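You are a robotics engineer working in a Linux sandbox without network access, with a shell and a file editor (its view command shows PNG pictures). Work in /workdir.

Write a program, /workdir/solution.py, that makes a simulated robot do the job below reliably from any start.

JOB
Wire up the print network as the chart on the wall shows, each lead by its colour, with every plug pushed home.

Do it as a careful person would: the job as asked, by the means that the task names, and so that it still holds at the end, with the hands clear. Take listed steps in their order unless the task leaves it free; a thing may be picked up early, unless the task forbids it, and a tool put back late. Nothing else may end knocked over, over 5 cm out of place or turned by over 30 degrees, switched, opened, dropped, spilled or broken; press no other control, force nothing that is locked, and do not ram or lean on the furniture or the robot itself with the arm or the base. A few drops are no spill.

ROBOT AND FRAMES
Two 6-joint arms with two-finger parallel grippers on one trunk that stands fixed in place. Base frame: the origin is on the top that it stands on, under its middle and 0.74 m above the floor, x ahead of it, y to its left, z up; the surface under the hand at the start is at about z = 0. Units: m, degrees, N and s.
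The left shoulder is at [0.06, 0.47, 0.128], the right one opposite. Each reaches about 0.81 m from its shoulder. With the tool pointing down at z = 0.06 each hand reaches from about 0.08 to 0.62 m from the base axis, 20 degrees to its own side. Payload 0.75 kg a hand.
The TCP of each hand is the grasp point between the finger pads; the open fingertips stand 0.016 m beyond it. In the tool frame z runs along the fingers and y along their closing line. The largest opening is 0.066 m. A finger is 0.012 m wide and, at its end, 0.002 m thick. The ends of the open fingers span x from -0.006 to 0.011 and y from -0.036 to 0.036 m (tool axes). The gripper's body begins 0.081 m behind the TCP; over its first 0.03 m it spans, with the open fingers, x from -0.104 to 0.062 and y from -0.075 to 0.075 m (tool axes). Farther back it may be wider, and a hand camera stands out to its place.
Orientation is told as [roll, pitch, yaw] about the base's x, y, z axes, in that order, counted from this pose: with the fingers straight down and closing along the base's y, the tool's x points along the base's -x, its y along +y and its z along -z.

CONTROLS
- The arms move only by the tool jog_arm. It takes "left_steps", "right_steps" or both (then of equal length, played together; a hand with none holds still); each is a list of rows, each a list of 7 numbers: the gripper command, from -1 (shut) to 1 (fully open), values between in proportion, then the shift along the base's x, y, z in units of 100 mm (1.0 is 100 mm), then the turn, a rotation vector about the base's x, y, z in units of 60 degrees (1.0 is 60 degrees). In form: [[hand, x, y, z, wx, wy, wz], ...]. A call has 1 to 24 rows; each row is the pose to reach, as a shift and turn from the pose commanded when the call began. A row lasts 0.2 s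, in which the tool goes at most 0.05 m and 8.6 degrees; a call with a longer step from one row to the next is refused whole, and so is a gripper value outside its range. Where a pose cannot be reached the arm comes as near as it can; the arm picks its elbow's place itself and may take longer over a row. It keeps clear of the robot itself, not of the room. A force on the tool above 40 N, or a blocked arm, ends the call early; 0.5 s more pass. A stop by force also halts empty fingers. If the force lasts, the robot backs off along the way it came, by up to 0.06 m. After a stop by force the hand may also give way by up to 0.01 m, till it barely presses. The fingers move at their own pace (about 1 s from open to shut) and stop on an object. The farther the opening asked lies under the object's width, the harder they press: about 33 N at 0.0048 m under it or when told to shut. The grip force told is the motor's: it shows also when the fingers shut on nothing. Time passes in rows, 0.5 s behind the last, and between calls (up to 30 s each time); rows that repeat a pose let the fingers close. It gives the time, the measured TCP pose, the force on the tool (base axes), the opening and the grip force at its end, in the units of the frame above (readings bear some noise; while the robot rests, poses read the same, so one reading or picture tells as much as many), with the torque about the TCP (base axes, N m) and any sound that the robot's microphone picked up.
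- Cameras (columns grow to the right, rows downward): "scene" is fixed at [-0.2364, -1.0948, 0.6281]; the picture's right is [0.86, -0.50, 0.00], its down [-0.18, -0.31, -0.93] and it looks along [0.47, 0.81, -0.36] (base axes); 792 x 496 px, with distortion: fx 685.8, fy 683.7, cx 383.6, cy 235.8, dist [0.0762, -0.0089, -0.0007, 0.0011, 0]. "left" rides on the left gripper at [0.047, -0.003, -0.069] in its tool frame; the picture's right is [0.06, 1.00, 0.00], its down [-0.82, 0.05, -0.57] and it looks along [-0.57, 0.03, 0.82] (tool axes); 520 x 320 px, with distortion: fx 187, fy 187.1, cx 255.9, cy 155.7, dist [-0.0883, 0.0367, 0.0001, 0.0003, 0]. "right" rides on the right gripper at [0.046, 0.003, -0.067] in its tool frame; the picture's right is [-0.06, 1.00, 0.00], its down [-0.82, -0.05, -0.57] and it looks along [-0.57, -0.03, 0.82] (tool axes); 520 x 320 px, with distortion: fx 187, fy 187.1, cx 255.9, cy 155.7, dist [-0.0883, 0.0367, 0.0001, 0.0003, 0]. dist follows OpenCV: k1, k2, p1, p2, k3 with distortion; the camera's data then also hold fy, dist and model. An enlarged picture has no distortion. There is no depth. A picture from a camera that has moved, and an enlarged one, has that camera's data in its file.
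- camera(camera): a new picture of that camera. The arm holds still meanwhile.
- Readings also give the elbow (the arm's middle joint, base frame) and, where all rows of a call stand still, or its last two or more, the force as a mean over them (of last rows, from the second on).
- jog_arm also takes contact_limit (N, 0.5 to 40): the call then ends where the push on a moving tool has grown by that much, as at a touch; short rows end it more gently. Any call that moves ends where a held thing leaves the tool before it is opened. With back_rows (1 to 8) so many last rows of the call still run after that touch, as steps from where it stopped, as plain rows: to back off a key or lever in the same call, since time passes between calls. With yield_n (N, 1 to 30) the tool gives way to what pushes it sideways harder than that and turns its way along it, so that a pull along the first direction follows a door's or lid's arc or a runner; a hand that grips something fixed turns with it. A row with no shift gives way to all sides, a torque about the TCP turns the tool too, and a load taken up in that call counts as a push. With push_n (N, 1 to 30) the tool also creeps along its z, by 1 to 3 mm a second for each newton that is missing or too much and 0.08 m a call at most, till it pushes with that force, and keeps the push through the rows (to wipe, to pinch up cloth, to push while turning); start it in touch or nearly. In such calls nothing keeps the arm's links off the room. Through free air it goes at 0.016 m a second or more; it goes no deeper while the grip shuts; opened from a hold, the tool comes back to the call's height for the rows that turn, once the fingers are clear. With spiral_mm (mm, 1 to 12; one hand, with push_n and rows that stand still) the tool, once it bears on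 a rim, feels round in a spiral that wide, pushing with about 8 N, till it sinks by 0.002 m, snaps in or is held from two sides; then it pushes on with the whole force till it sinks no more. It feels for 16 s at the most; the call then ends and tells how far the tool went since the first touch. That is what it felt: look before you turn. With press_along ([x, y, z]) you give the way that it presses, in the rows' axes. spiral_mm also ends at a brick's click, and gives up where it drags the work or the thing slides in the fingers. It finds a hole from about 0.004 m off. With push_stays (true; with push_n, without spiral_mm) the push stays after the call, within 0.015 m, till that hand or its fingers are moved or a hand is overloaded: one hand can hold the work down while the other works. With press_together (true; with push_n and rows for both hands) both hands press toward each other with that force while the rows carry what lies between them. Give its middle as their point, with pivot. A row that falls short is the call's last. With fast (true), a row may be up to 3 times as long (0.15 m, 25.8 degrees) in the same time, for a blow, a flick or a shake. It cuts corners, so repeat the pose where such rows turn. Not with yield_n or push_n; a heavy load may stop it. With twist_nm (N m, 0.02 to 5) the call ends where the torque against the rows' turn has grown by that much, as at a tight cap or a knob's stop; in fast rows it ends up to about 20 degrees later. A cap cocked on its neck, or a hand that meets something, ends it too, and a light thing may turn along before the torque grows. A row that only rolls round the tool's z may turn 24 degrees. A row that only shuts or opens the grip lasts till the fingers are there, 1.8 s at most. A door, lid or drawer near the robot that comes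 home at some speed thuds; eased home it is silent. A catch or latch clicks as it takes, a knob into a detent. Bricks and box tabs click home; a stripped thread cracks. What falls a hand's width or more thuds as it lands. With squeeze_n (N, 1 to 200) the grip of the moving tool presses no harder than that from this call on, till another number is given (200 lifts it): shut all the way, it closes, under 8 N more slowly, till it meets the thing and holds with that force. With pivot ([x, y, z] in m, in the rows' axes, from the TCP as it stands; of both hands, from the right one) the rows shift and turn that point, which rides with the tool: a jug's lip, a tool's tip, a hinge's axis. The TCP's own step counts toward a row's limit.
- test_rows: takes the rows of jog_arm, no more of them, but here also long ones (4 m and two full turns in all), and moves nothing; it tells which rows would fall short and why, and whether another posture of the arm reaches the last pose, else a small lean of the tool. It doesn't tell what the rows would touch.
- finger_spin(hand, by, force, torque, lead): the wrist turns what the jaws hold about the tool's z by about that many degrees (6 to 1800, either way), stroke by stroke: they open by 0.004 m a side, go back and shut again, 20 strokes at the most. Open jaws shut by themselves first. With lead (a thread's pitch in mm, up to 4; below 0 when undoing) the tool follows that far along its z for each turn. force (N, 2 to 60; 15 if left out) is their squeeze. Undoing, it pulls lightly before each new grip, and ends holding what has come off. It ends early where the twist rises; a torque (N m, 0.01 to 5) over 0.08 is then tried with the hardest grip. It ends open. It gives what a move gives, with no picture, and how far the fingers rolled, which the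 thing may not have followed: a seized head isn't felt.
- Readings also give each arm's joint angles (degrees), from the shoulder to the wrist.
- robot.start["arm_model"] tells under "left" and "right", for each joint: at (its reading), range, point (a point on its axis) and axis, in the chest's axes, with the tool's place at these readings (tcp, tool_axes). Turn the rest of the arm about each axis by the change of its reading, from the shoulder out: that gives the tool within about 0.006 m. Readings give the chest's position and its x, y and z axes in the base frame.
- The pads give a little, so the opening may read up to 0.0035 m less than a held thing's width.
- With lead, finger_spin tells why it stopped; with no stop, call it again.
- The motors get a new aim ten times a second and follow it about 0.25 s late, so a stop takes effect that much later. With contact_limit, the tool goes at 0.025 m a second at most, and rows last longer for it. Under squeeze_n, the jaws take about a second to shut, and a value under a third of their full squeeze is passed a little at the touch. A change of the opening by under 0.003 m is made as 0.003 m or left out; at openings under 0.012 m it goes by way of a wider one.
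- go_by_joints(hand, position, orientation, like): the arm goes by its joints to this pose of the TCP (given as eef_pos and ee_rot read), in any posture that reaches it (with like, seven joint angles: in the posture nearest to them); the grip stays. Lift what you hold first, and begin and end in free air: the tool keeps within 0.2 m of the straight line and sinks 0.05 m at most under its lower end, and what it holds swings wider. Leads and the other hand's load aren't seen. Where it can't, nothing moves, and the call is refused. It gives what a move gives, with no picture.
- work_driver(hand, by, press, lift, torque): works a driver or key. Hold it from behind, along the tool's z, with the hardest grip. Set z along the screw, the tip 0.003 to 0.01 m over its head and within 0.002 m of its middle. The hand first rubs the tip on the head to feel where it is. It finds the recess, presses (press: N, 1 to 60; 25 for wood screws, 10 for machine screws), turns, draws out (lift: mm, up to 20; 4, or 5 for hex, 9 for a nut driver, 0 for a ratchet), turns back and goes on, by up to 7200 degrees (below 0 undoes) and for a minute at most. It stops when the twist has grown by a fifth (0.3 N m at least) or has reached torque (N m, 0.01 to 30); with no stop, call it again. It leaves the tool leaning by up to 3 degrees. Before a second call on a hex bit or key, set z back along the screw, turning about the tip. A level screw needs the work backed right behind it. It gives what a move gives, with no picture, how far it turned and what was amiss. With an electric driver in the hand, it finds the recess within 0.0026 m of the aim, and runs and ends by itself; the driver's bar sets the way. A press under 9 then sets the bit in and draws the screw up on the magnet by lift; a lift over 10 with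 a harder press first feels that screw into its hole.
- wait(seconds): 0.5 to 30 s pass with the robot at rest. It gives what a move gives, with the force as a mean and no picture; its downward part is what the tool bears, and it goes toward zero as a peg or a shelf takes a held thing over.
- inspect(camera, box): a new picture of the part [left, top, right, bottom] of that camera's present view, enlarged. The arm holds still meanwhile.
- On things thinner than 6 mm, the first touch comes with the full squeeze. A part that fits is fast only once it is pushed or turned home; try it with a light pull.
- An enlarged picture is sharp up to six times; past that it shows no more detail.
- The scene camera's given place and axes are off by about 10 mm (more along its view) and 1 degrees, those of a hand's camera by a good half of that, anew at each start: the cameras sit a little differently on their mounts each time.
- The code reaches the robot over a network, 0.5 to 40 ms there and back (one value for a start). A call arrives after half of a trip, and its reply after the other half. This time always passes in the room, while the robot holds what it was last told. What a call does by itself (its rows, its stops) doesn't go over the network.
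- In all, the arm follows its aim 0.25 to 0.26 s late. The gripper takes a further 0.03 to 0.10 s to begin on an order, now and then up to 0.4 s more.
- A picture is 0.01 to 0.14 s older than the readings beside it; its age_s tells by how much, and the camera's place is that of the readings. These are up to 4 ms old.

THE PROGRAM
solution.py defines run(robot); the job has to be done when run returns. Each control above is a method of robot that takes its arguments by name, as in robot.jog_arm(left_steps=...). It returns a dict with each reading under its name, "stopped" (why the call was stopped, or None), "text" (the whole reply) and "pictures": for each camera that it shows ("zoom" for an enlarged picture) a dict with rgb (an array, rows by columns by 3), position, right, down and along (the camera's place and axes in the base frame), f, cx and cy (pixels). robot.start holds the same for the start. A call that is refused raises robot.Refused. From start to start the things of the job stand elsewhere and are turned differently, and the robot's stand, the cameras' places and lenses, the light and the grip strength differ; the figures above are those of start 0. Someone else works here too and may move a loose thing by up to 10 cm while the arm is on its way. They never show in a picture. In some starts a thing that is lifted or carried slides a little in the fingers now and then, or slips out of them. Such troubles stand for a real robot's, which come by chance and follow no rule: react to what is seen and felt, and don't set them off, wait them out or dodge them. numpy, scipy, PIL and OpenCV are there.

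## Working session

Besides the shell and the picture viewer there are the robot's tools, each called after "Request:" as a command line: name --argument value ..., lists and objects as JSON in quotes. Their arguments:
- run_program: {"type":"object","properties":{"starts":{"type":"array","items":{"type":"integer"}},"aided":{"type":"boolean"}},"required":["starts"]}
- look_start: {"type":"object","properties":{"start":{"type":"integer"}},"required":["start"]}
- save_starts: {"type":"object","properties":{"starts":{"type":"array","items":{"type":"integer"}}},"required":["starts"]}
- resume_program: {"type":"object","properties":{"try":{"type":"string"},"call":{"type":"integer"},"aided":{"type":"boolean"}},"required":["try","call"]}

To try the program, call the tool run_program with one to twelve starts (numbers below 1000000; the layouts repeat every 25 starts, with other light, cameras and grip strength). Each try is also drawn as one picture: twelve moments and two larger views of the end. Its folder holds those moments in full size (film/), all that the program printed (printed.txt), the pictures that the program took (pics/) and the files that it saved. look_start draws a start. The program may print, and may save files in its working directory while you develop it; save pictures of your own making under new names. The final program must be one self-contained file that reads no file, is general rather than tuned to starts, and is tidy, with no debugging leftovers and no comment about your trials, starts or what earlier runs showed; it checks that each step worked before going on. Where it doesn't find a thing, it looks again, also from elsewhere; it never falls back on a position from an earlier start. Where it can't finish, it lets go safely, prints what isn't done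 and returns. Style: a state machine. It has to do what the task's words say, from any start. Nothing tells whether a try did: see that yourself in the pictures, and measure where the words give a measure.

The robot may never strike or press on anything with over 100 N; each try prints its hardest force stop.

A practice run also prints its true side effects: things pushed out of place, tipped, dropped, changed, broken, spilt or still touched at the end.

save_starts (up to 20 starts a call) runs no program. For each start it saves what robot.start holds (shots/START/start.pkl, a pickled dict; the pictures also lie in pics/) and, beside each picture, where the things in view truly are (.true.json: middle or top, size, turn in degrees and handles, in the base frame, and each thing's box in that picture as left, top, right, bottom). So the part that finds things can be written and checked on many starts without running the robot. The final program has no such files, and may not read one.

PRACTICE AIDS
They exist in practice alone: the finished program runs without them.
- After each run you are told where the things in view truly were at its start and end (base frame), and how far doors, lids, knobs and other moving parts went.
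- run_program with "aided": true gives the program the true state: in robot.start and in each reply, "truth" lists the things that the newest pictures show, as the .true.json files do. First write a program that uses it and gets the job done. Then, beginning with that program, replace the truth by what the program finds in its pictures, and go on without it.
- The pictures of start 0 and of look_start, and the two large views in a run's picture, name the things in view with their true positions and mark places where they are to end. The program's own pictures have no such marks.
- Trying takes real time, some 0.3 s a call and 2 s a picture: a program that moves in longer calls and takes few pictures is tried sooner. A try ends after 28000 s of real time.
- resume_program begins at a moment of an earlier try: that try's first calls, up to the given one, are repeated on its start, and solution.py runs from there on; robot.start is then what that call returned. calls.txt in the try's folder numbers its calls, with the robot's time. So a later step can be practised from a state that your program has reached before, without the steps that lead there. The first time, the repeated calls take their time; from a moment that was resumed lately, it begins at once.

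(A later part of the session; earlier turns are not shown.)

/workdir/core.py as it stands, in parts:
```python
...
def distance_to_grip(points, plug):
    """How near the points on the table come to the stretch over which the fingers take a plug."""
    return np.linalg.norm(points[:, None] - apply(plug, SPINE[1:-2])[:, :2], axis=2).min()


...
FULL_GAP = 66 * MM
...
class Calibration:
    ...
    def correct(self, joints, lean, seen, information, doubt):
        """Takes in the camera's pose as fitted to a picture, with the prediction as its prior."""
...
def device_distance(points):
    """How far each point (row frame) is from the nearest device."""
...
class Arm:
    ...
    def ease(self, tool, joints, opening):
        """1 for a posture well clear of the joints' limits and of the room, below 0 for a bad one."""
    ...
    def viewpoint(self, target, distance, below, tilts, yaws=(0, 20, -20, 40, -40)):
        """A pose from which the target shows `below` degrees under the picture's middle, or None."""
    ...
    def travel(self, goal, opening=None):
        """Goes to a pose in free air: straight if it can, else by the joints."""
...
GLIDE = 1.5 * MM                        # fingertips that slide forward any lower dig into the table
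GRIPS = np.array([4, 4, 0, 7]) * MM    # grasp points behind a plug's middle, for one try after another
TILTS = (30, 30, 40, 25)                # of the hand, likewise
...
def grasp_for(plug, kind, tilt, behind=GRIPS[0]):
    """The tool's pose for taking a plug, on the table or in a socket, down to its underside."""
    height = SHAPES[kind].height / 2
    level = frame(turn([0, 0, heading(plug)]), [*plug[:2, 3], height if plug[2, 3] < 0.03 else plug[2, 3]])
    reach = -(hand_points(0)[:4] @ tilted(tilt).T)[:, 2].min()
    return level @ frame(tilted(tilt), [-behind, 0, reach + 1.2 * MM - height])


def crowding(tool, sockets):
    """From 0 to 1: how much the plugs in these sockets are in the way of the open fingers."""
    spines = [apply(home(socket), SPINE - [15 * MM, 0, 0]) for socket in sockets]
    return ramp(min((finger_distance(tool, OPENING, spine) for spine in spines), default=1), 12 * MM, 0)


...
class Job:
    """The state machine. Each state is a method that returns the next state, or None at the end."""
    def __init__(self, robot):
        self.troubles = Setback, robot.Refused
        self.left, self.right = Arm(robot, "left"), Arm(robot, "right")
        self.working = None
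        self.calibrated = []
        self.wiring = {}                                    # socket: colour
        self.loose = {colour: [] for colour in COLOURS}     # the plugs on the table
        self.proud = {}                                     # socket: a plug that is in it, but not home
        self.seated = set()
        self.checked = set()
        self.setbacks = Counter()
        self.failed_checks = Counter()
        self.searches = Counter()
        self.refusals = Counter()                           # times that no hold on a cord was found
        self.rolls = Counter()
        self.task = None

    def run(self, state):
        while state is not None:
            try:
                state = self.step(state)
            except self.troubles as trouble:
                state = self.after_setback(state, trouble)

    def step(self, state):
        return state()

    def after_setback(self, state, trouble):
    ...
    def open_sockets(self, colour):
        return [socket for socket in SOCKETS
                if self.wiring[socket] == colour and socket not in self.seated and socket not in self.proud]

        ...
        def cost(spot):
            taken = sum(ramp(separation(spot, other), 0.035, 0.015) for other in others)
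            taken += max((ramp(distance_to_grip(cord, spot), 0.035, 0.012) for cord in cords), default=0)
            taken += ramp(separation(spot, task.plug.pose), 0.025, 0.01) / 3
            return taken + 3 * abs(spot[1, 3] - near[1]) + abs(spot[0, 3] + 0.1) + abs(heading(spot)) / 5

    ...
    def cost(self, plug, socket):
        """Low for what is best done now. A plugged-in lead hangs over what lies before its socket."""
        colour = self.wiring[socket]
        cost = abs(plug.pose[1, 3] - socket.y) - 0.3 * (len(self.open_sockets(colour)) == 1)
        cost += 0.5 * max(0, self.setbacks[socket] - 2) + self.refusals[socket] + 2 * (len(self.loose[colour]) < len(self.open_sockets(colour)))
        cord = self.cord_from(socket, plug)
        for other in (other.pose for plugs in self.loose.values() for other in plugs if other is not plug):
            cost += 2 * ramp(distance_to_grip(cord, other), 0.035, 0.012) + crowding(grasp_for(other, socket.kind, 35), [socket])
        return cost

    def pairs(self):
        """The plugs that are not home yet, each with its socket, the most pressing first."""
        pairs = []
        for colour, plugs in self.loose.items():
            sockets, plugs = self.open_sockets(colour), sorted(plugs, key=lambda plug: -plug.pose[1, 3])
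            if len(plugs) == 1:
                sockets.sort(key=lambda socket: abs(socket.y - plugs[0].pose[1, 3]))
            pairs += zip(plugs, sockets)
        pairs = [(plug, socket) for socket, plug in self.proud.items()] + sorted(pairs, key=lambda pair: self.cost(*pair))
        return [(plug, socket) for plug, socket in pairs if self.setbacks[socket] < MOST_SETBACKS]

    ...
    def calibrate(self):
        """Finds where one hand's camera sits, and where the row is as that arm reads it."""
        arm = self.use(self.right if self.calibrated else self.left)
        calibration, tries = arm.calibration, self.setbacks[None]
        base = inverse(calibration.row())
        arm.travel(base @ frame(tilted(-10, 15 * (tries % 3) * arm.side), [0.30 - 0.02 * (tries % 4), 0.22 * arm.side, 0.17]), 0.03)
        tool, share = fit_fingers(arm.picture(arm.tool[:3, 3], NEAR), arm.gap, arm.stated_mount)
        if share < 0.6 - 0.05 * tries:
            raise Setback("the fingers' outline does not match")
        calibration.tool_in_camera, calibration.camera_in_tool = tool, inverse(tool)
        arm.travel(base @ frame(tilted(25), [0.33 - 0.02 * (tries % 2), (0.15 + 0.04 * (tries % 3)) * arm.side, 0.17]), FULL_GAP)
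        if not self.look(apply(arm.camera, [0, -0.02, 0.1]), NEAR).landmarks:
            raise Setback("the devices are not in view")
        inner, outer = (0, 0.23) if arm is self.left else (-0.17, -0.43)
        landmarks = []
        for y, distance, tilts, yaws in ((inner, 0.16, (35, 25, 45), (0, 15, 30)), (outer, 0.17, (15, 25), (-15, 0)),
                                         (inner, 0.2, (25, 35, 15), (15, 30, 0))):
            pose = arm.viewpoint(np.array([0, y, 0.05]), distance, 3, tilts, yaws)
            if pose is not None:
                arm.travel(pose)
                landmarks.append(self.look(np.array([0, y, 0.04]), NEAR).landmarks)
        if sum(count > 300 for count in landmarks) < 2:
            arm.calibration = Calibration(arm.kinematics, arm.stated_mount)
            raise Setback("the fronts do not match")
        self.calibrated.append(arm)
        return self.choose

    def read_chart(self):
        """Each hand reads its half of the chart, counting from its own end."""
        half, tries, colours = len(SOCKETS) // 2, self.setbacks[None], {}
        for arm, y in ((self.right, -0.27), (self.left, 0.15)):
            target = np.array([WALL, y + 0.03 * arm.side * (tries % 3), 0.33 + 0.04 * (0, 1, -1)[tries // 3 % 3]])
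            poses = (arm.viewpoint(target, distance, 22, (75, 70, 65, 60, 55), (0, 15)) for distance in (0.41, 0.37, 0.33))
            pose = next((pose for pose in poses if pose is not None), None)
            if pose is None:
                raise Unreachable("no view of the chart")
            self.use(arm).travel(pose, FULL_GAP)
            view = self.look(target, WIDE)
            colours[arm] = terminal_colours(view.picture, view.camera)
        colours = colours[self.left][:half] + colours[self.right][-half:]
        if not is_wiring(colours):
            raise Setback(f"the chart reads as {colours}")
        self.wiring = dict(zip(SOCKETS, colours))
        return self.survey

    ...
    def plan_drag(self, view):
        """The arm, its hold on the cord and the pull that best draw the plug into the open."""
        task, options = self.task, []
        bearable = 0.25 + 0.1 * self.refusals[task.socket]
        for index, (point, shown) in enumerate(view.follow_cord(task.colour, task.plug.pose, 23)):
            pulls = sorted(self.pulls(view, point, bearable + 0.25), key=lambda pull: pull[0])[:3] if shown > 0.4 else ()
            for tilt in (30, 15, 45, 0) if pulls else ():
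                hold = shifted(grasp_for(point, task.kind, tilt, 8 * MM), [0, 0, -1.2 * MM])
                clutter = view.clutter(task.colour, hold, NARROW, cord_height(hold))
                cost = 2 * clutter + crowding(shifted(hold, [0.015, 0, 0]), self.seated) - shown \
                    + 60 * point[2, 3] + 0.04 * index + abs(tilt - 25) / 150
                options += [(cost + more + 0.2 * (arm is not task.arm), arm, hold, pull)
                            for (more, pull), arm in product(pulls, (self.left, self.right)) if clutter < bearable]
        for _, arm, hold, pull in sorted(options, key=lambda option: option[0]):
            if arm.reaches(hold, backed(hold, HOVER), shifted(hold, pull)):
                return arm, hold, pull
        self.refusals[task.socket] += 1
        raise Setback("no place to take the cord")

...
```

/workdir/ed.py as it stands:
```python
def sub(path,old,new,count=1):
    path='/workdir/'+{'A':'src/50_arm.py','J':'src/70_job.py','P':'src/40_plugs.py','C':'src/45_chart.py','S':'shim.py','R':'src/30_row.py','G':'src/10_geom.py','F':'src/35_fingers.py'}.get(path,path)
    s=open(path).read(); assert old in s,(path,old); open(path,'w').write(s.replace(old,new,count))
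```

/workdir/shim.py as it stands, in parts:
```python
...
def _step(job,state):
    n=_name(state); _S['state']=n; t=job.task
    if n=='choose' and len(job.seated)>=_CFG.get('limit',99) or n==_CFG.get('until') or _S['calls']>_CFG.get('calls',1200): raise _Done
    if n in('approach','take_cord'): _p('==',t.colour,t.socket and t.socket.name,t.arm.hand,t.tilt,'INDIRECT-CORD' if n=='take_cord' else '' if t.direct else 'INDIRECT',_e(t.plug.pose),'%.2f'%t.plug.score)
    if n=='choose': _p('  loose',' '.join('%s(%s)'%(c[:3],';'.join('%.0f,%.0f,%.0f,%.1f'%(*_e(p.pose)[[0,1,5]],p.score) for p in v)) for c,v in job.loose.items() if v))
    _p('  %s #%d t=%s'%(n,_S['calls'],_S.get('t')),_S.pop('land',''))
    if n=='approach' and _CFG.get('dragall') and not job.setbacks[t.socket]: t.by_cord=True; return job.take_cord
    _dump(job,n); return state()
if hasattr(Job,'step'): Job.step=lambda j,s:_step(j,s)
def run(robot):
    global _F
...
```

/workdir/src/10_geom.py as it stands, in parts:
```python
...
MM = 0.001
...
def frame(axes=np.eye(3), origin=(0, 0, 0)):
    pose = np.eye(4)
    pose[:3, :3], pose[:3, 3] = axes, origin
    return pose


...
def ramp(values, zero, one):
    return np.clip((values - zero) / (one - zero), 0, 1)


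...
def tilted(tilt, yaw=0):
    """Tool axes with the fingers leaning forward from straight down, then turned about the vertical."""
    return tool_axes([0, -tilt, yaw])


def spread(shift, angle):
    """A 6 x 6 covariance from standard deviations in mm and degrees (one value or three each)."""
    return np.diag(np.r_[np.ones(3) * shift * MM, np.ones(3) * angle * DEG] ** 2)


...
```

```bash
cd /workdir && cat src/50_arm.py
```

```text
# ---------------------------------------------------------------------------------------------
# The arms
# ---------------------------------------------------------------------------------------------

JOINTS = [0, 1, 3, 4, 5, 6]                                     # the reading at index 2 never moves
STIFFNESS = np.array([70, 230, 260, 50, 90, 10.0])              # N m per radian
FULL_GAP = 66 * MM
MOST_GIVE = 56 * MM                                             # any farther off its aim, an arm is stopped
SIDE_LIMIT = 0.525                                              # in the row's frame; the side wall is just beyond


class Kinematics:
    def __init__(self, model, chest):
        self.zero = np.radians(model["at"])[JOINTS]
        self.limits = np.radians(model["range"])[JOINTS]
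        self.points = np.array(model["point"])[JOINTS] + chest
        self.axes = unit(np.array(model["axis"], float)[JOINTS])
        self.cross = np.array([np.cross(np.eye(3), axis) for axis in self.axes])
        axes = Rotation.from_matrix(np.transpose(model["tool_axes"])).as_matrix()
        self.rest = frame(axes, np.add(model["tcp"], chest))

    def chain(self, joints):
        """The tool's pose, its Jacobian, and the places of the joints."""
        angles = (joints - self.zero)[:, None, None]
        turns = np.eye(3) + np.sin(angles) * self.cross + (1 - np.cos(angles)) * self.cross @ self.cross
        pose, points, axes = np.eye(4), np.empty((6, 3)), np.empty((6, 3))
        for i, rotation in enumerate(turns):
            points[i], axes[i] = apply(pose, self.points[i]), pose[:3, :3] @ self.axes[i]
            pose = pose @ frame(rotation, self.points[i] - rotation @ self.points[i])
        pose = pose @ self.rest
        return pose, np.vstack([np.cross(axes, pose[:3, 3] - points).T, axes.T]), points

    def tool(self, joints):
        return self.chain(joints)[0]

    def upper_arm_corners(self, joints):
        """The two corners behind the elbow, which swing outward when the arm leans back."""
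        across = turn(self.axes[0] * (joints[0] - self.zero[0])) @ self.axes[1]
        back = np.cross([0, 0, 1], across) * (0.025 - 0.3 * np.sin(joints[1]))
        return self.points[0] + back + np.outer([0.05, -0.05], across)

    def friction(self, joints):
        """How far each joint trails its aim. The shoulder's share grows with the arm's reach."""
        places = self.chain(joints)[2]
        reach = np.linalg.norm(places[4, :2] - places[0, :2])
        return np.array([0.12, 1.65 * reach, 0.33, 0.1, 0.13, 0.09]) * DEG

    def solve(self, goal, joints):
        """The joints next to the given ones that bring the tool to the goal, or None."""
        for _ in range(40):
            pose, jacobian, _ = self.chain(joints)
            error = between(pose, goal)
            if np.abs(error).max() < 1e-6:
                return joints
            step = np.linalg.solve(jacobian.T @ jacobian + 1e-7 * np.eye(6), jacobian.T @ error)
            joints = joints + step * min(1, 0.3 / np.abs(step).max())
        return None


class Calibration:
    """A Kalman filter for where a hand truly is in the row's frame, given the motors' readings."""

    ROW, OFFSETS, BACKLASH, MOUNT, DRIFT = slice(0, 3), slice(3, 9), slice(9, 15), slice(15, 21), slice(21, 27)
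    DRIFT_SPREAD = spread(0.7, 0.2)

    def __init__(self, kinematics, tool_in_camera):
        self.kinematics = kinematics
        self.tool_in_camera, self.camera_in_tool = tool_in_camera, inverse(tool_in_camera)
        self.state = np.zeros(27)
        self.state[self.ROW] = 0.48, 0.06, 0
        self.covariance = block_diag(
            np.diag([0.06, 0.06, 2 * DEG]) ** 2, np.diag(np.array([0.5, 1, 1, 2.5, 2.5, 2.5]) * DEG) ** 2,
            np.diag(np.array([0.1, 0.05, 0.05, 0.2, 0.1, 0.15]) * DEG) ** 2, spread(0.7, 0.3),
            self.DRIFT_SPREAD)

    def row(self, state=None):
        x, y, yaw = (self.state if state is None else state)[self.ROW]
        return frame(turn([0, 0, yaw]), [x, y, 0])

    def true_joints(self, joints, lean, state):
        return joints + state[self.OFFSETS] - state[self.BACKLASH] * lean

    def camera(self, joints, lean, state=None):
        state = self.state if state is None else state
        tool = inverse(self.row(state)) @ self.kinematics.tool(self.true_joints(joints, lean, state))
        return moved(tool @ moved(self.camera_in_tool, state[self.MOUNT]), state[self.DRIFT])

    def joints_for(self, tool, joints, lean):
        """The readings at which the tool truly has this pose, or None if it can't."""
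        state = self.state
        camera = moved(tool @ inverse(self.tool_in_camera), -state[self.DRIFT])
        goal = self.row() @ camera @ inverse(moved(self.camera_in_tool, state[self.MOUNT]))
        start = self.true_joints(joints, lean, state)
        solved = self.kinematics.solve(goal, start)
        return None if solved is None else joints + solved - start

    def travelled(self, distance):
        kept = np.exp(-distance / 0.15)
        self.state[self.DRIFT] *= kept
        self.covariance[self.DRIFT] *= kept
        self.covariance[:, self.DRIFT] *= kept
        self.covariance[self.DRIFT, self.DRIFT] += self.DRIFT_SPREAD * (1 - kept ** 2)

    def predict(self, joints, lean):
        """The camera's pose, its covariance, and its Jacobian with regard to the state."""
        camera = self.camera(joints, lean)
        jacobian = np.column_stack([between(camera, self.camera(joints, lean, self.state + nudge))
                                    for nudge in 1e-5 * np.eye(len(self.state))]) / 1e-5
        return camera, jacobian @ self.covariance @ jacobian.T, jacobian

    def correct(self, joints, lean, seen, information, doubt):
        """Takes in the camera's pose as fitted to a picture, with the prediction as its prior."""
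        information = np.linalg.solve(np.eye(6) + information @ doubt, information)
        for _ in range(3):
            camera, covariance, jacobian = self.predict(joints, lean)
            shared = self.covariance @ jacobian.T
            self.state += shared @ np.linalg.solve(covariance, between(camera, seen))
        self.covariance -= shared @ np.linalg.solve(np.eye(6) + information @ covariance, information) @ shared.T
        self.covariance = (self.covariance + self.covariance.T) / 2


def hand_points(gap):
    """Points on the outside of a hand in tool axes; the first four are the fingertips."""
    half = gap / 2 / MM
    side = np.array([[7.4, half, 16], [-2.9, half, 16], [-11, half + 2, -7], [-20, half + 5, -35],
                     [-22, half + 42, -70], [18, half + 42, -55], [-25, 77, -85], [25, 77, -85], [-30, 50, -85],
                     [62, 30, -85], [-66, 21, -95], [-102, 21, -96], [-111, 21, -117]])
    return np.stack([side, side * [1, -1, 1]], axis=1).reshape(-1, 3) * MM


def finger_distance(tool, gap, points):
    """About how far the nearest of the points is from the wedge that the two fingers span."""
    x, y, z = apply(inverse(tool), points).T
    back = np.maximum(16 * MM - z, 0)
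    beyond = [z - 16 * MM, np.abs(y) - gap / 2 - 0.62 * back, -3 * MM - back / 3 - x, x - 7.5 * MM - back / 6]
    return np.max(beyond, axis=0).min()


def device_distance(points):
    """How far each point (row frame) is from the nearest device."""
    middles = np.array([-device.middle for device in DEVICES]) * MM
    sizes = np.array([[device.width / 2, device.top] for device in DEVICES]) * MM
    beyond = np.stack(np.broadcast_arrays(-points[:, :1], np.abs(points[:, 1:2] - middles) - sizes[:, 0],
                                          points[:, 2:] - sizes[:, 1]), axis=-1)
    return (np.linalg.norm(np.maximum(beyond, 0), axis=-1) + np.minimum(beyond.max(axis=-1), 0)).min(axis=1)


class Setback(Exception):
    """A step did not work out."""


class Unreachable(Setback):
    """The arm has no safe way to a pose."""


class Arm:
    """Moves one hand to poses in the row's frame, making up for the friction in its joints."""

    def __init__(self, robot, hand):
        self.robot, self.hand = robot, hand
        self.side = 1 if hand == "left" else -1
        self.heard = set()
        self.kinematics = Kinematics(robot.start["arm_model"][hand], robot.start["chest position"])
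        self.take_in(robot.start)
        self.aim = self.joints
        self.opening = FULL_GAP
        whole = Picture(robot.start["pictures"][hand])
        self.lens = whole.f, whole.centre, whole.size
        self.stated_mount = inverse(whole.read_pose) @ self.read_pose
        self.calibration = Calibration(self.kinematics, self.stated_mount)
        self.home_joints = self.joints

    def take_in(self, reply):
        self.reply = reply
        self.listen(reply)
        self.read_pose = frame(tool_axes(self.reading("ee_rot")), self.reading("eef_pos"))
        coarse = np.radians(self.reading("joint angles"))[JOINTS]
        fine = self.kinematics.solve(self.read_pose, coarse)
        self.joints = coarse if fine is None or np.abs(fine - coarse).max() > DEG else fine
        self.friction = self.kinematics.friction(self.joints)

    def listen(self, reply):
        """Notes the snap of a plug that goes home and the pop of one that comes out."""
        lines = [line for line in reply.get("text", "").splitlines() if line.startswith("heard")]
        self.heard |= {sound for sound in ("snap", "pop") for line in lines if sound in line}

    def reading(self, name):
        return np.array(self.reply[f"{self.hand}_{name}"])

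    @property
    def gap(self):
        return float(self.reading("finger_gap"))

    @property
    def lean(self):
        """For each joint, from -1 to 1: the side on which friction holds it off its aim."""
        return np.clip((self.aim - self.joints) / self.friction, -1, 1)

    @property
    def camera(self):
        return self.calibration.camera(self.joints, self.lean)

    @property
    def tool(self):
        return self.camera @ self.calibration.tool_in_camera

    @property
    def shoulder(self):
        return apply(inverse(self.calibration.row()), self.kinematics.points[0])

    def ease(self, tool, joints, opening):
        """1 for a posture well clear of the joints' limits and of the room, below 0 for a bad one."""
        limits = self.kinematics.limits
        points = apply(tool, hand_points(opening))
        upper_arm = apply(inverse(self.calibration.row()), self.kinematics.upper_arm_corners(joints))
        elbow, wrist = joints[[2, 4]] / DEG
        return min(1, (elbow - 14) / 25, (162 - elbow) / 10, (wrist - 7) / 15,
                   np.min(np.minimum(joints - limits[:, 0], limits[:, 1] - joints)) / (8 * DEG) - 0.2,
                   (SIDE_LIMIT - max(points[:, 1].max(), upper_arm[:, 1].max())) / 0.015,
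                   device_distance(points[6:]).min() / 0.012 - 0.3, points[6:, 2].min() / 0.012 - 0.5)

    def posture(self, tool):
        return self.calibration.joints_for(tool, self.home_joints, np.zeros(6))

    def ease_at(self, tool, opening=None):
        joints = self.posture(tool)
        return -9 if joints is None else self.ease(tool, joints, self.opening if opening is None else opening)

    def reaches(self, *poses):
        return all(self.ease_at(pose) > 0.2 for pose in poses)

    def first_reachable(self, *poses):
        return next((pose for pose in poses if self.ease_at(pose) > 0.1), poses[-1])

    def viewpoint(self, target, distance, below, tilts, yaws=(0, 20, -20, 40, -40)):
        """A pose from which the target shows `below` degrees under the picture's middle, or None."""
        in_tool = apply(inverse(self.calibration.tool_in_camera),
                        distance * np.array([0, -np.sin(below * DEG), np.cos(below * DEG)]))
        for yaw in yaws:
            for tilt in tilts:
                axes = tilted(tilt, -yaw * self.side)
                pose = frame(axes, target - axes @ in_tool)
                if self.ease_at(pose, FULL_GAP) > 0.5:
                    return pose
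        return None

    def plan(self, goals, stride=0.03):
        """The joints' aims, row by row, for straight moves through the goals."""
        pose, joints, lean, aims = self.tool, self.joints, self.lean, []
        least = min(-0.1, self.ease(pose, joints, self.opening) - 0.3)
        for goal in goals:
            step = between(pose, goal)
            count = int(max(np.linalg.norm(step[:3]) / stride, np.linalg.norm(step[3:]) / (5 * DEG))) + 1
            for k in range(1, count + 1):
                tool = moved(pose, step * k / count)
                ahead = self.calibration.joints_for(tool, joints, lean)
                if ahead is None or self.ease(tool, ahead, self.opening) < least:
                    raise Unreachable("no straight way")
                joints, lean = ahead, np.clip(lean + (ahead - joints) / (0.03 * DEG), -1, 1)
                aims.append(joints + lean * self.kinematics.friction(joints))
            pose = goal
        return aims

    def plan_by_joints(self, postures):
        """The joints' aims for a move through the postures that keeps clear of table and devices."""
        path, aims = [self.joints], []
        for posture in postures:
            way = posture - path[-1]
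            for joints in np.linspace(path[-1], posture, int(np.abs(way).max() / (4 * DEG)) + 2)[1:]:
                path.append(joints)
                aims.append(joints + np.sign(way) * self.kinematics.friction(joints))
        tools = [self.calibration.camera(joints, 0) @ self.calibration.tool_in_camera for joints in path]
        room = np.array([[self.ease(tool, joints, self.opening) / 30, tool[2, 3], device_distance(tool[None, :3, 3])[0]]
                         for tool, joints in zip(tools, path)])
        if (room.min(axis=0) < np.min([room[0], room[-1], [0, 0.1, 0.07]], axis=0) - 0.01).any():
            raise Unreachable("no clear way")
        return aims

    def play(self, aims, touching=False, **options):
        """Takes the joints' aims through the given ones. Only a move in touch may be stopped early."""
        rows = []
        for before, after in zip([self.aim, *aims], aims):
            step = between(self.kinematics.tool(before), self.kinematics.tool(after))
            count = int(max(np.linalg.norm(step[:3]) / 0.045, np.linalg.norm(step[3:]) / (8 * DEG))) + 1
            rows += list(np.linspace(before, after, count + 1)[1:])
        for first in range(0, len(rows), 24):
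            origin, read_before = self.kinematics.tool(self.aim), self.read_pose
            part, lean = rows[first:first + 24], self.lean
            for step in np.diff([self.aim, *part], axis=0):
                lean = np.clip(lean + step / self.friction, -1, 1)
            steps = [[2 * self.opening / FULL_GAP - 1,
                      *(between(origin, self.kinematics.tool(aim)) / ([0.1] * 3 + [60 * DEG] * 3)).tolist()]
                     for aim in part]
            self.take_in(self.robot.jog_arm(**{f"{self.hand}_steps": steps}, **options))
            step = between(read_before, self.read_pose)
            self.calibration.travelled(np.linalg.norm(step[:3]) + 0.2 * np.linalg.norm(step[3:]) + MM)
            stopped = self.reply["stopped"]
            self.aim = self.joints if stopped else part[-1]
            if stopped and touching:
                return stopped
            if stopped:
                raise Setback(stopped)
            if not touching:
                self.aim = self.joints + lean * self.friction
        return None

    def move(self, *goals, stride=0.03, rest=0):
        aims = self.plan(goals, stride)
        self.play(aims + aims[-1:] * rest)

    def travel(self, goal, opening=None):
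        """Goes to a pose in free air: straight if it can, else by the joints."""
        self.opening = self.opening if opening is None else opening
        end = self.posture(goal)
        if end is None or self.ease(goal, end, self.opening) < -0.1:
            raise Unreachable("out of reach")
        for planner, way in ((self.plan, [goal]), (self.plan_by_joints, [end]),
                             (self.plan_by_joints, [self.home_joints, end])):
            with suppress(Unreachable):
                aims = planner(way)
                return self.play(aims + aims[-1:])
        raise Unreachable("no way there")

    def grip(self, opening):
        self.opening = opening
        self.play([self.aim])

    def relax(self):
        """Takes the load off a tool that is in touch."""
        self.play([self.joints], touching=True)

    def jacobian_at(self, point):
        """The Jacobian, in the row's axes, of the tool's pose about a point given in the tool's frame."""
        jacobian = np.kron(np.eye(2), self.calibration.row()[:3, :3].T) @ self.kinematics.chain(self.joints)[1]
        jacobian[:3] += np.cross(jacobian[3:].T, self.tool[:3, :3] @ point).T
        return jacobian

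    def edge_forward(self, goal, tip):
        """One small step toward the goal that lines up a tip (tool frame) across the row's x.

        Shoulder and elbow keep their direction, since turning back costs them millimetres.
        """
        jacobian = self.jacobian_at(tip)
        error = np.r_[apply(goal, tip) - apply(self.tool, tip), between(self.tool, goal)[3:]]
        weights = 1 / np.array([1.2 * MM, 0.2 * MM, 0.2 * MM, 0.7 * DEG, 0.7 * DEG, 0.7 * DEG])
        forward = np.linalg.lstsq(jacobian, np.eye(6)[0])[0] * [0, 1, 1, 0, 0, 0]
        bounds = np.where(forward > 0, 0, -np.inf), np.where(forward < 0, 0, np.inf)
        step = lsq_linear(jacobian * weights[:, None], error * weights, bounds).x
        lean = np.clip(self.lean + step / (0.03 * DEG), -1, 1)
        self.play([self.joints + step + lean * self.friction])

    def feel_for_hole(self, radius):
        """Presses lightly along the row's x and feels round. Returns whether the tool sank in."""
        stopped = self.play([self.aim] * 2, touching=True, push_n=6, spiral_mm=radius,
                            press_along=self.calibration.row()[:3, 0].tolist())
        if not stopped:     # a stop at a touch is what sets the commanded pose back on the tool
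            forward = np.linalg.lstsq(self.jacobian_at(np.zeros(3)), np.eye(6)[0])[0]
            self.play([self.aim + forward * way for way in np.arange(4, 17, 4) * MM], touching=True, contact_limit=1)
        return "sank" in (stopped or "")

    def press(self, goal, tip, force):
        """Aims the tool so that, held at the goal, its tip presses along the row's x with this force.

        Returns whether the force on the tool stopped the arm.
        """
        joints = self.calibration.joints_for(goal, self.joints, self.lean)
        if joints is None:
            raise Unreachable("out of reach")
        jacobian = self.jacobian_at(tip)[:3]
        give = jacobian[0] * force / STIFFNESS
        give *= min(1, MOST_GIVE / np.linalg.norm(jacobian @ give))
        return bool(self.play(list(np.linspace(self.aim, joints + give, 4)[1:]), touching=True))

    def picture(self, target, width):
        """An enlarged picture, so many of the camera's pixels wide, around a point in the row's frame."""
        f, centre, size = self.lens
        point = apply(inverse(self.camera), target)
        half = size * width / size[0] / 2
        middle = np.clip(centre + f * point[:2] / point[2], half, size - half)
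        reply = self.robot.inspect(camera=self.hand, box=np.r_[middle - half, middle + half].round(1).tolist())
        self.listen(reply)
        return Picture(reply["pictures"]["zoom"])

    def look(self, target, width, ignored=(), watched=()):
        """Takes a picture, corrects the calibration by the fronts in it, and returns it as a view.

        `ignored` and `watched` are convex things that hide the fronts; the view keeps the watched ones.
        """
        picture, calibration = self.picture(target, width), self.calibration
        prior, covariance, _ = calibration.predict(self.joints, self.lean)
        hidden = finger_mask(picture, self.gap, calibration.tool_in_camera)
        cover(hidden, picture, inverse(prior), ignored)
        covered = cover(hidden.copy(), picture, inverse(prior), watched)
        seen, information, matched = FRONTS.locate(picture, prior, covariance, covered)
        surprise = between(prior, seen) @ np.linalg.solve(covariance, between(prior, seen))
        located = len(matched) > 50 and surprise < 60
        if located:
            first = covariance[0, 0] > 0.02 ** 2
            calibration.correct(self.joints, self.lean, seen, information, spread(3, 1) if first else spread(0.15, 0.08))
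        return View(picture, self.camera, hidden, len(matched) * located)
```

```bash
cd /workdir && cp -r src src_058 && cat > /tmp/e1.py <<'EOF'
from ed import sub
sub('J','''                state = self.step(state)
            except self.troubles as trouble:
                state = self.after_setback(state, trouble)

    def step(self, state):
        return state()
''','''                state = state()
            except self.troubles as trouble:
                state = self.after_setback(state, trouble)
''')
sub('J','''        self.rolls = Counter()
''','''        self.rolls = Counter()                              # times that a plug lay on its side
''')
sub('J','''        cost += 0.5 * max(0, self.setbacks[socket] - 2) + self.refusals[socket] + 2 * (len(self.loose[colour]) < len(self.open_sockets(colour)))
''','''        cost += 0.5 * max(0, self.setbacks[socket] - 2) + self.refusals[socket]
        cost += 2 * (len(self.loose[colour]) < len(self.open_sockets(colour)))
''')
sub('J','''            cost += 2 * ramp(distance_to_grip(cord, other), 0.035, 0.012) + crowding(grasp_for(other, socket.kind, 35), [socket])
''','''            cost += 2 * ramp(distance_to_grip(cord, other), 0.035, 0.012)
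            cost += crowding(grasp_for(other, socket.kind, 35), [socket])
''')
sub('J','''        pairs = [(plug, socket) for socket, plug in self.proud.items()] + sorted(pairs, key=lambda pair: self.cost(*pair))
''','''        pairs.sort(key=lambda pair: self.cost(*pair))
        pairs = [(plug, socket) for socket, plug in self.proud.items()] + pairs
''')
sub('J','''        arm.travel(base @ frame(tilted(-10, 15 * (tries % 3) * arm.side), [0.30 - 0.02 * (tries % 4), 0.22 * arm.side, 0.17]), 0.03)
''','''        over_table = [0.30 - 0.02 * (tries % 4), 0.22 * arm.side, 0.17]
        arm.travel(base @ frame(tilted(-10, 15 * (tries % 3) * arm.side), over_table), 0.03)
''')
sub('J','''        arm.travel(base @ frame(tilted(25), [0.33 - 0.02 * (tries % 2), (0.15 + 0.04 * (tries % 3)) * arm.side, 0.17]), FULL_GAP)
''','''        before_row = [0.33 - 0.02 * (tries % 2), (0.15 + 0.04 * (tries % 3)) * arm.side, 0.17]
        arm.travel(base @ frame(tilted(25), before_row), FULL_GAP)
''')
sub('J','''            poses = (arm.viewpoint(target, distance, 22, (75, 70, 65, 60, 55), (0, 15)) for distance in (0.41, 0.37, 0.33))
''','''            poses = (arm.viewpoint(target, distance, 22, (75, 70, 65, 60, 55), (0, 15))
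                     for distance in (0.41, 0.37, 0.33))
''')
sub('J','''            pulls = sorted(self.pulls(view, point, bearable + 0.25), key=lambda pull: pull[0])[:3] if shown > 0.4 else ()
''','''            pulls = self.pulls(view, point, bearable + 0.25) if shown > 0.4 else ()
            pulls = sorted(pulls, key=lambda pull: pull[0])[:3]
''')
sub('A','''        room = np.array([[self.ease(tool, joints, self.opening) / 30, tool[2, 3], device_distance(tool[None, :3, 3])[0]]
                         for tool, joints in zip(tools, path)])
''','''        room = np.array([[self.ease(tool, joints, self.opening) / 30, tool[2, 3], *device_distance(tool[None, :3, 3])]
                         for tool, joints in zip(tools, path)])
''')
sub('A','''            first = covariance[0, 0] > 0.02 ** 2
            calibration.correct(self.joints, self.lean, seen, information, spread(3, 1) if first else spread(0.15, 0.08))
''','''            doubt = spread(3, 1) if covariance[0, 0] > 0.02 ** 2 else spread(0.15, 0.08)
            calibration.correct(self.joints, self.lean, seen, information, doubt)
''')
sub('J','GRIPS = np.array([4, 4, 0, 7]) * MM    #','GRIPS = np.array([4, 4, 0, 7]) * MM     #')
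sub('shim.py','''if hasattr(Job,'step'): Job.step=lambda j,s:_step(j,s)
''','''def _run(self,state):
    while state is not None:
        try: state=_step(self,state)
        except self.troubles as trouble: state=self.after_setback(state,trouble)
Job.run=_run
''')
EOF
PYTHONPATH=/workdir python3 /tmp/e1.py && awk 'length>119 {print FILENAME": "FNR": "length}' src/*.py; cat src/10_geom.py src/20_font.py src/30_row.py
```

```text
from collections import Counter
from contextlib import suppress
from dataclasses import dataclass
from itertools import product

import cv2
import numpy as np
from scipy.linalg import block_diag
from scipy.optimize import lsq_linear
from scipy.spatial.transform import Rotation

MM = 0.001
DEG = np.pi / 180


# ---------------------------------------------------------------------------------------------
# Geometry
# ---------------------------------------------------------------------------------------------

def turn(vector):
    return Rotation.from_rotvec(vector).as_matrix()


def frame(axes=np.eye(3), origin=(0, 0, 0)):
    pose = np.eye(4)
    pose[:3, :3], pose[:3, 3] = axes, origin
    return pose


def inverse(pose):
    return frame(pose[:3, :3].T, -pose[:3, :3].T @ pose[:3, 3])


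def apply(pose, points):
    return np.asarray(points) @ pose[:3, :3].T + pose[:3, 3]


def moved(pose, step):
    """The pose shifted by step[:3] and turned about its own origin by step[3:], in outer axes."""
    return frame(turn(step[3:]) @ pose[:3, :3], pose[:3, 3] + step[:3])


def shifted(pose, shift):
    return frame(pose[:3, :3], pose[:3, 3] + shift)


def between(start, end):
    """The step for which moved(start, step) is end."""
    rotation = Rotation.from_matrix(end[:3, :3] @ start[:3, :3].T)
    return np.r_[end[:3, 3] - start[:3, 3], rotation.as_rotvec()]


def unit(vectors):
    return vectors / (np.linalg.norm(vectors, axis=-1, keepdims=True) + 1e-12)


def heading(pose):
    return np.arctan2(pose[1, 0], pose[0, 0])


def grid(*axes):
    return np.stack(np.meshgrid(*axes, indexing="ij"), axis=-1).reshape(-1, len(axes))


def ramp(values, zero, one):
    return np.clip((values - zero) / (one - zero), 0, 1)


def tool_axes(roll_pitch_yaw):
    return Rotation.from_euler("xyz", roll_pitch_yaw, degrees=True).as_matrix() * [-1, 1, -1]


def tilted(tilt, yaw=0):
    """Tool axes with the fingers leaning forward from straight down, then turned about the vertical."""
    return tool_axes([0, -tilt, yaw])


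def spread(shift, angle):
    """A 6 x 6 covariance from standard deviations in mm and degrees (one value or three each)."""
    return np.diag(np.r_[np.ones(3) * shift * MM, np.ones(3) * angle * DEG] ** 2)


def in_axes(covariance, axes):
    both = np.kron(np.eye(2), axes)
    return both @ covariance @ both.T


class Picture:
    """An undistorted picture of a hand camera, with the camera's pose as the robot reads it."""

    def __init__(self, data):
        self.rgb = np.asarray(data["rgb"], np.float32)
        self.grey = self.rgb.mean(axis=2)
        self.size = np.array(self.grey.shape[::-1])
        self.f = float(data["f"])
        self.centre = np.array([data["cx"], data["cy"]], float)
        axes = Rotation.from_matrix(np.column_stack([data["right"], data["down"], data["along"]]))
        self.read_pose = frame(axes.as_matrix(), data["position"])

    def project(self, points):
        """Pixels of points given in the camera's frame."""
        return points[..., :2] / np.maximum(points[..., 2:], 1e-4) * self.f + self.centre

    def contains(self, pixels, margin=3):
        return np.all((pixels >= margin) & (pixels <= self.size - 1 - margin), axis=-1)

    def on_plane(self, image, to_camera, origin, along_columns, along_rows, size):
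        """The image as it lies on a plane, and a mask of the part of the plane that is in view."""
        axes = to_camera[:3, :3]
        columns = np.column_stack([axes @ along_columns, axes @ along_rows, apply(to_camera, origin)])
        lens = np.array([[self.f, 0, self.centre[0]], [0, self.f, self.centre[1]], [0, 0, 1]])
        flags = cv2.INTER_LINEAR | cv2.WARP_INVERSE_MAP
        flat = cv2.warpPerspective(image, lens @ columns, size, flags=flags,
                                   borderMode=cv2.BORDER_REPLICATE)
        seen = cv2.warpPerspective(np.ones_like(self.grey), lens @ columns, size, flags=flags) > 0.99
        depth = columns[2] @ np.stack([*np.meshgrid(*map(np.arange, size)), np.ones(size[::-1])], 1)
        return flat, seen & (depth > 0)


def sample(image, pixels):
    pixels = pixels.astype(np.float32)
    return cv2.remap(image, pixels[..., 0], pixels[..., 1], cv2.INTER_LINEAR,
                     borderMode=cv2.BORDER_REPLICATE)


def blurred(image, sigma):
    return cv2.GaussianBlur(image, (0, 0), sigma)


def cover(mask, picture, to_camera, solids):
    """Sets the mask to 1 where the convex solids, each given by its corners, show in the picture."""
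    for corners in solids:
        points = apply(to_camera, corners)
        if points[:, 2].min() > 5 * MM:
            hull = cv2.convexHull(picture.project(points).astype(np.float32))
            cv2.fillConvexPoly(mask, np.int32(hull * 4), 1, shift=2)
    return mask


def best_offsets(response, window):
    """For each row of edge responses: the offset of the peak from the middle, and its height."""
    reach = response.shape[1] // 2
    inner = response[:, 1:-1]
    peaks = np.where((inner >= response[:, :-2]) & (inner > response[:, 2:]), inner, 0)
    offsets = np.arange(1 - reach, reach)
    index = np.argmax(peaks * np.exp(-0.5 * (offsets / np.reshape(window, (-1, 1))) ** 2), axis=1)
    rows = np.arange(len(response))
    low, top, high = (response[rows, index + k] for k in range(3))
    fraction = np.clip(0.5 * (low - high) / np.minimum(low - 2 * top + high, -1e-6), -0.5, 0.5)
    return offsets[index] + fraction, peaks[rows, index]


def edge_step(picture, pose, points, normals, offsets, weights, prior, prior_covariance, scale):
    """One robust update of an object's pose in the camera's frame from matched edge points.

    The points (camera frame) were seen `offsets` pixels along their image normals. Returns the new
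    pose, what the edges alone tell about it (information matrix), and each point's final weight.
    """
    depth = points[:, 2:]
    gradient = np.c_[normals, -np.sum(normals * points[:, :2], axis=1) / depth[:, 0]]
    gradient *= picture.f / depth
    jacobian = np.c_[gradient, np.cross(points - pose[:3, 3], gradient)]
    stiffness = np.linalg.inv(prior_covariance)
    pull = stiffness @ between(pose, prior)
    step = np.zeros(6)
    for width in (4 * scale, 2 * scale, scale, scale):
        fit = np.clip(1 - ((offsets - jacobian @ step) / width) ** 2, 0, 1) ** 2
        weighted = jacobian.T * (weights * fit)
        information = weighted @ jacobian
        step = np.linalg.solve(information + stiffness, weighted @ offsets + pull)
    return moved(pose, step), information, fit * (weights > 0)
# The lettering on the devices: advance and outlines of each letter, for a height of 100.
GLYPHS = {
    " ": (40, ""),
    "1": (81, "36,100 12,85 10,73 15,70 31,81 35,80 35,18 34,16 11,16 10,3 12,1 77,1 79,3 78,16 "
              "57,16 55,18 55,98 52,100"),
    "2": (81, "18,98 8,84 6,76 8,74 25,72 32,84 44,86 52,80 53,70 48,62 12,28 5,15 5,1 75,1 74,18 "
              "26,18 68,55 73,70 71,87 63,97 50,102 32,102"),
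    "A": (105, "38,100 1,0 23,0 31,24 69,24 78,0 98,0 98,2 63,100 | 50,83 64,43 63,41 36,41"),
    "B": (105, "6,100 7,0 64,0 76,3 88,9 95,21 95,36 88,46 74,53 85,60 89,70 88,83 83,92 73,97 "
               "59,100 | 28,42 29,44 64,43 73,36 74,27 69,20 62,17 27,17 | 28,81 29,83 59,83 67,78 "
               "68,70 64,63 57,60 27,60"),
    "C": (105, "37,100 20,91 9,76 5,57 7,29 16,13 33,1 53,-3 73,0 88,8 98,21 99,27 82,33 77,24 "
               "67,16 52,14 40,18 32,25 27,38 27,64 35,78 48,85 66,84 76,78 81,70 97,73 98,78 "
               "89,91 77,98 61,102"),
    "D": (105, "10,100 10,0 60,0 82,9 94,25 99,44 98,64 91,82 79,92 62,99 | 32,83 51,83 63,80 "
               "72,73 77,62 78,40 72,27 62,19 53,17 31,16 31,81"),
    "E": (97, "8,100 8,0 89,1 89,17 30,17 29,19 29,42 30,43 81,43 82,44 82,58 80,59 29,59 29,82 "
              "30,83 86,84 87,100"),
    "G": (113, "37,99 18,90 6,73 2,45 9,19 23,4 43,-2 68,-2 90,6 101,15 101,51 100,52 58,52 57,35 "
               "82,36 82,23 72,17 49,14 37,20 29,29 25,41 25,58 29,70 38,80 50,84 63,83 73,78 "
               "80,69 100,75 92,88 79,97 60,101"),
    "I": (40, "8,100 9,0 29,0 30,2 30,100"),
    "K": (105, "97,99 94,100 77,100 33,55 33,99 12,100 12,0 33,1 33,37 45,45 79,1 104,0 58,58"),
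    "L": (89, "7,100 7,0 81,0 82,14 80,17 28,17 28,98 26,99"),
    "M": (121, "9,99 9,-1 28,0 27,78 51,2 54,0 66,0 68,1 92,78 91,1 106,-1 110,1 110,99 82,100 "
               "60,28 37,99"),
    "N": (105, "8,100 8,0 25,0 27,2 26,73 28,73 69,0 93,0 93,100 76,100 74,98 75,27 74,26 33,98 "
               "31,100"),
    "O": (113, "40,101 20,92 9,77 4,55 8,28 19,11 37,1 61,-1 78,3 94,14 102,29 106,45 104,71 95,86 "
               "82,97 65,102 | 51,85 63,85 73,80 81,72 85,59 84,41 80,29 72,20 61,15 48,16 39,20 "
               "31,29 26,43 26,61 30,73 39,81"),
    "P": (97, "76,95 63,99 8,99 8,0 29,0 29,33 31,35 63,35 75,39 85,48 90,60 90,75 86,86 | 29,81 "
              "31,83 57,83 64,80 70,71 69,59 58,51 29,51"),
    "R": (105, "7,100 7,1 28,0 28,38 53,38 76,1 98,1 98,3 73,41 87,50 94,60 95,77 90,88 79,96 "
               "66,100 | 28,84 56,84 67,82 73,75 73,64 68,57 61,54 30,54 28,56"),
    "S": (97, "23,98 12,90 8,81 8,68 12,57 23,48 62,39 68,33 70,25 63,17 43,15 31,18 22,28 5,26 "
              "3,22 7,14 17,4 35,-1 58,-1 77,4 86,13 89,23 89,35 85,46 73,55 33,64 27,74 31,81 "
              "40,84 57,84 68,74 87,76 83,88 74,97 61,101 38,101"),
    "T": (89, "84,100 -2,100 -1,83 30,83 31,82 31,0 51,0 52,2 52,82 54,83 84,83"),
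    "U": (105, "7,100 7,31 9,21 16,9 27,2 43,-2 64,-1 79,6 88,15 93,29 93,100 73,100 72,30 63,17 "
               "48,15 35,19 28,30 28,100"),
    "V": (97, "-2,101 35,1 56,1 93,101 71,101 46,22 45,21 20,100"),
    "W": (137, "-2,100 24,0 49,0 66,77 84,0 109,0 135,100 114,100 113,98 96,22 78,100 54,100 37,24 "
               "36,27 19,100"),
    "Y": (97, "-1,102 36,41 35,1 57,1 57,42 92,102 69,102 46,58 22,102"),
}
KERNING = {"AT": -11, "WA": -8, "AY": -14, " A": -6, "L ": -3, "RV": -3}


# ---------------------------------------------------------------------------------------------
# The row of devices. Its frame: x into the fronts, y to the left, z up from the table.
# ---------------------------------------------------------------------------------------------

@dataclass(frozen=True)
class Device:
    name: str
    middle: float       # mm to the right of the gateway's middle
    width: float
    height: float
    ink: int            # 1 for light lettering, -1 for dark
    vents_show: bool
    title_size: float
    sockets: tuple      # label, kind, mm to the right of the device's middle
    lid: float = 0

    @property
    def top(self):
        return self.height + self.lid


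DEVICES = (
    Device("DISK", -337, 46, 120, 1, False, 9.45, (("USB", "usb", 0),)),
    Device("COMPUTER", -234, 120, 84, 1, True, 9.45, (("USB", "usb", -30), ("LAN", "lan", 30))),
    Device("MODEM", -129, 50, 150, -1, True, 0, (("OUT", "lan", 0),)),
    Device("GATEWAY", 0, 168, 84, 1, True, 9.45,
           (("WAN", "lan", -54), ("LAN 1", "lan", 0), ("LAN 2", "lan", 54))),
    Device("PRINT SERVER", 173, 138, 84, -1, True, 9.45,
           (("LAN", "lan", -46), ("USB", "usb", 0), ("DC IN", "dc", 46))),
    Device("LABEL PRINTER", 317, 110, 125, 1, False, 8.07,
           (("USB", "usb", -26), ("DC IN", "dc", 26)), lid=18),
    Device("POWER", 437, 90, 84, -1, True, 9.45, (("DC A", "dc", -23), ("DC B", "dc", 23))),
)
SOCKET_HEIGHT = 45
SOCKET_MOUTH = {"usb": (13.2, 5.65), "lan": (13.0, 9.05), "dc": (6.55, 6.55)}
SOCKET_RIM = 0.72


@dataclass(frozen=True)
class Socket:
    name: str
    kind: str
    y: float

    @property
    def pose(self):
        return frame(origin=(0, self.y, SOCKET_HEIGHT * MM))


SOCKETS = tuple(Socket(f"{device.name} {label}", kind, -(device.middle + offset) * MM)
                for device in DEVICES for label, kind, offset in device.sockets)


def rectangle(x, y, width, height):
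    return np.array([[-1, -1], [1, -1], [1, 1], [-1, 1]]) * [width / 2, height / 2] + [x, y]


def circle(x, y, diameter, corners=16):
    angles = np.arange(corners) * 2 * np.pi / corners
    return np.c_[np.cos(angles), np.sin(angles)] * diameter / 2 + [x, y]


def lettering(text, middle, baseline, size):
    """The text's letters, each a list of outlines: the outer one first, then its holes."""
    letters, pen = [], 0
    for index, letter in enumerate(text):
        advance, outlines = GLYPHS[letter]
        if outlines:
            letters.append([np.array([corner.split(",") for corner in outline.split()], float)
                            + [pen, 0] for outline in outlines.split("|")])
        pen += advance + KERNING.get(text[index:index + 2], 0)
    return [[(outline - [pen / 2, 0]) * size / 100 + [middle, baseline] for outline in letter]
            for letter in letters]


def front_marks():
    """All that is printed on the fronts, as (outlines, 1 if light or -1 if dark)."""
    for device in DEVICES:
        if device.title_size:
            baseline = device.height - 5 - device.title_size - 0.4 * (device.height > 100)
            for letter in lettering(device.name, device.middle, baseline, device.title_size):
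                yield letter, device.ink
        for label, kind, offset in device.sockets:
            x = device.middle + offset
            for letter in lettering(label, x, SOCKET_HEIGHT + 12.4, 7.63):
                yield letter, device.ink
            mouth, rim = (circle(x, SOCKET_HEIGHT, size[0]) if kind == "dc"
                          else rectangle(x, SOCKET_HEIGHT, *size)
                          for size in np.add(SOCKET_MOUTH[kind], [[0], [2 * SOCKET_RIM]]))
            yield ([rim, mouth], 1) if device.ink > 0 else ([(rim + 3 * mouth) / 4], -1)
        if device.vents_show:
            for x in np.arange(8, device.width - 8, 7) - device.width / 2:
                yield [rectangle(device.middle + x + 1.27, 13.2, 2.55, 12.1)], -1


class Fronts:
    """Finds the row of devices in a picture by what is printed on their fronts."""

    LEFT, TOP, WIDTH, HEIGHT = -520, 180, 1160, 230     # extent of the drawing, mm

    def __init__(self):
        points, brighter = [], []
        drawing = np.zeros((self.HEIGHT * 4, self.WIDTH * 4), np.float32)
        for outlines, tone in front_marks():
            pixels = [((outline - [self.LEFT, self.TOP]) * [4, -4] + 1.5) * 16 for outline in outlines]
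            cv2.fillPoly(drawing, [np.int32(p) for p in pixels], tone, shift=4)
            for index, outline in enumerate(outlines):
                sense = np.sign(cv2.contourArea(outline.astype(np.float32), oriented=True))
                for a, b in zip(outline, np.roll(outline, -1, axis=0)):
                    count = int(np.linalg.norm(b - a) / 0.9)
                    inward = unit(np.array([a[1] - b[1], b[0] - a[0]])) * sense * (-1 if index else 1)
                    points += [a + (b - a) * (k + 1) / (count + 1) for k in range(count)]
                    brighter += [inward * tone] * count
        in_row = np.array([[0, -1, 0], [0, 0, 1]])
        self.points, self.brighter = np.array(points) @ in_row * MM, np.array(brighter) @ in_row
        drawing = cv2.resize(drawing, (self.WIDTH, self.HEIGHT), interpolation=cv2.INTER_AREA)
        self.drawing = blurred(drawing, 1.0) - blurred(drawing, 3.0)

    def search(self, picture, camera, depths, yaws, rolls, reach):
        """Poses of the camera in the row's frame, near the guess, under which the fronts match best."""
        flat_size, results = (260, 140), []
        smooth = blurred(picture.grey, 0.4 * picture.f * MM / abs(camera[0, 3]))
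        for depth in depths:
            for yaw in yaws:
                for roll in rolls:
                    guess = moved(camera, np.array([depth, 0, 0, roll, 0, yaw]))
                    left = int(np.clip(-guess[1, 3] / MM - 130, self.LEFT + 130, 250))
                    flat, seen = picture.on_plane(smooth, inverse(guess), [0, -left * MM, 135 * MM],
                                                  [0, -MM, 0], [0, 0, -MM], flat_size)
                    detail = blurred(flat, 0.9) - blurred(flat, 3.0)
                    detail *= cv2.erode(np.uint8(seen), np.ones((5, 5)))
                    detail /= np.sqrt(blurred(detail ** 2, 5.0) + 9)
                    x, y = left - self.LEFT, self.TOP - 135
                    part = self.drawing[y - reach[1]:y + flat_size[1] + reach[1],
                                        x - reach[0]:x + flat_size[0] + reach[0]]
                    score = cv2.matchTemplate(part, detail, cv2.TM_CCORR)
                    _, best, _, (column, row) = cv2.minMaxLoc(score)
                    shift = np.array([0, reach[0] - column, reach[1] - row]) * MM
                    results.append((best / (np.linalg.norm(detail) + 1), shifted(guess, shift)))
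        return [pose for _, pose in sorted(results, key=lambda result: -result[0])]

    def fit(self, picture, camera, prior, covariance, hidden=None, reaches=(1.6, 1.0, 0.6, 0.4, 0.4)):
        """Refines the camera's pose in the row's frame. Returns it, the information that the picture
        gives about it, and the points of the fronts that matched."""
        smooth = blurred(picture.grey, 0.8)
        slopes = np.dstack([cv2.Sobel(smooth, cv2.CV_32F, *axis, scale=1 / 8) for axis in ((1, 0), (0, 1))])
        information, matched = np.zeros((6, 6)), np.zeros((0, 3))
        for reach in reaches:
            to_camera = inverse(camera)
            points = apply(to_camera, self.points)
            pixels = picture.project(points)
            shown = picture.contains(pixels) & (points[:, 2] > 0.02)
            if reach > 1.5:     # the vents all look alike, so they join in only near the end
                shown &= self.points[:, 2] > 0.03
            if hidden is not None and shown.any():
                shown[shown] = sample(hidden, pixels[shown][None])[0] < 0.5
            if shown.sum() < 12:
                return camera, np.zeros((6, 6)), np.zeros((0, 3))
            points, pixels = points[shown], pixels[shown]
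            along = np.cross([1, 0, 0], self.brighter[shown]) @ to_camera[:3, :3].T
            tangents = unit(picture.project(points + along * MM) - pixels)
            across = picture.project(points + self.brighter[shown] @ to_camera[:3, :3].T * MM) - pixels
            normals = tangents[:, ::-1] * [1, -1]
            normals *= np.sign(np.sum(normals * across, axis=1))[:, None]
            per_mm = picture.f * MM / np.median(points[:, 2])
            steps = np.arange(-int(reach * per_mm) - 2, int(reach * per_mm) + 3)
            slope = sample(slopes, pixels[:, None] + steps[:, None] * normals[:, None])
            response = np.einsum("nsk,nk->ns", slope, normals) \
                - 0.7 * np.abs(np.einsum("nsk,nk->ns", slope, tangents))
            offsets, strength = best_offsets(response, reach * per_mm + 1)
            noise = max(0.6, 0.2 * per_mm)
            weights = np.clip(strength / 3 - 0.5, 0, 1) / (1.5 * noise) ** 2
            # The fit moves the fronts about the camera; the camera moves the opposite way.
            axes = camera[:3, :3]
            nudge, information, fit = edge_step(
                picture, np.eye(4), points, normals, offsets, weights,
                inverse(inverse(camera) @ prior), in_axes(covariance, axes.T),
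                max(reach * per_mm, 1.6 * noise))
            camera, information = camera @ inverse(nudge), in_axes(information, axes)
            matched = self.points[shown][(fit > 0.4) & (strength > 3)]
        return camera, information, matched

    def locate(self, picture, prior, covariance, hidden):
        """Like fit, from as wide a search as the prior's spread calls for."""
        sigma = np.sqrt(np.diag(covariance))
        if sigma[:3].max() < 1.5 * MM:
            return self.fit(picture, prior, prior, covariance, hidden)
        if sigma[:3].max() < 0.02:
            starts = self.search(picture, prior, np.arange(-2, 3) * sigma[0], [0], [0], (20, 20))[:2]
        else:
            starts = self.search(picture, prior, np.arange(-0.12, 0.12, 0.01), np.array([-3, 0, 3]) * DEG,
                                 np.array([-4, 0, 4]) * DEG, (120, 25))[:4]
        best = (prior, np.zeros((6, 6)), np.zeros((0, 3)))
        for _ in range(3):
            fits = [self.fit(picture, start, prior, covariance, hidden, (3, 2.5, 2, 1.6, 1, 0.6, 0.4, 0.4))
                    for start in starts]
            fitted = max(fits, key=lambda fit: len(fit[2]))
            if len(fitted[2]) <= 1.03 * len(best[2]):
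                break
            best, pivot = fitted, frame(origin=fitted[2].mean(axis=0))
            starts = [pivot @ frame(turn(np.multiply(angle, DEG))) @ inverse(pivot) @ best[0]
                      for angle in ([0, 0, 2.5], [0, 0, -2.5], [0, 2.5, 0], [0, -2.5, 0])]
        return best


FRONTS = Fronts()
```

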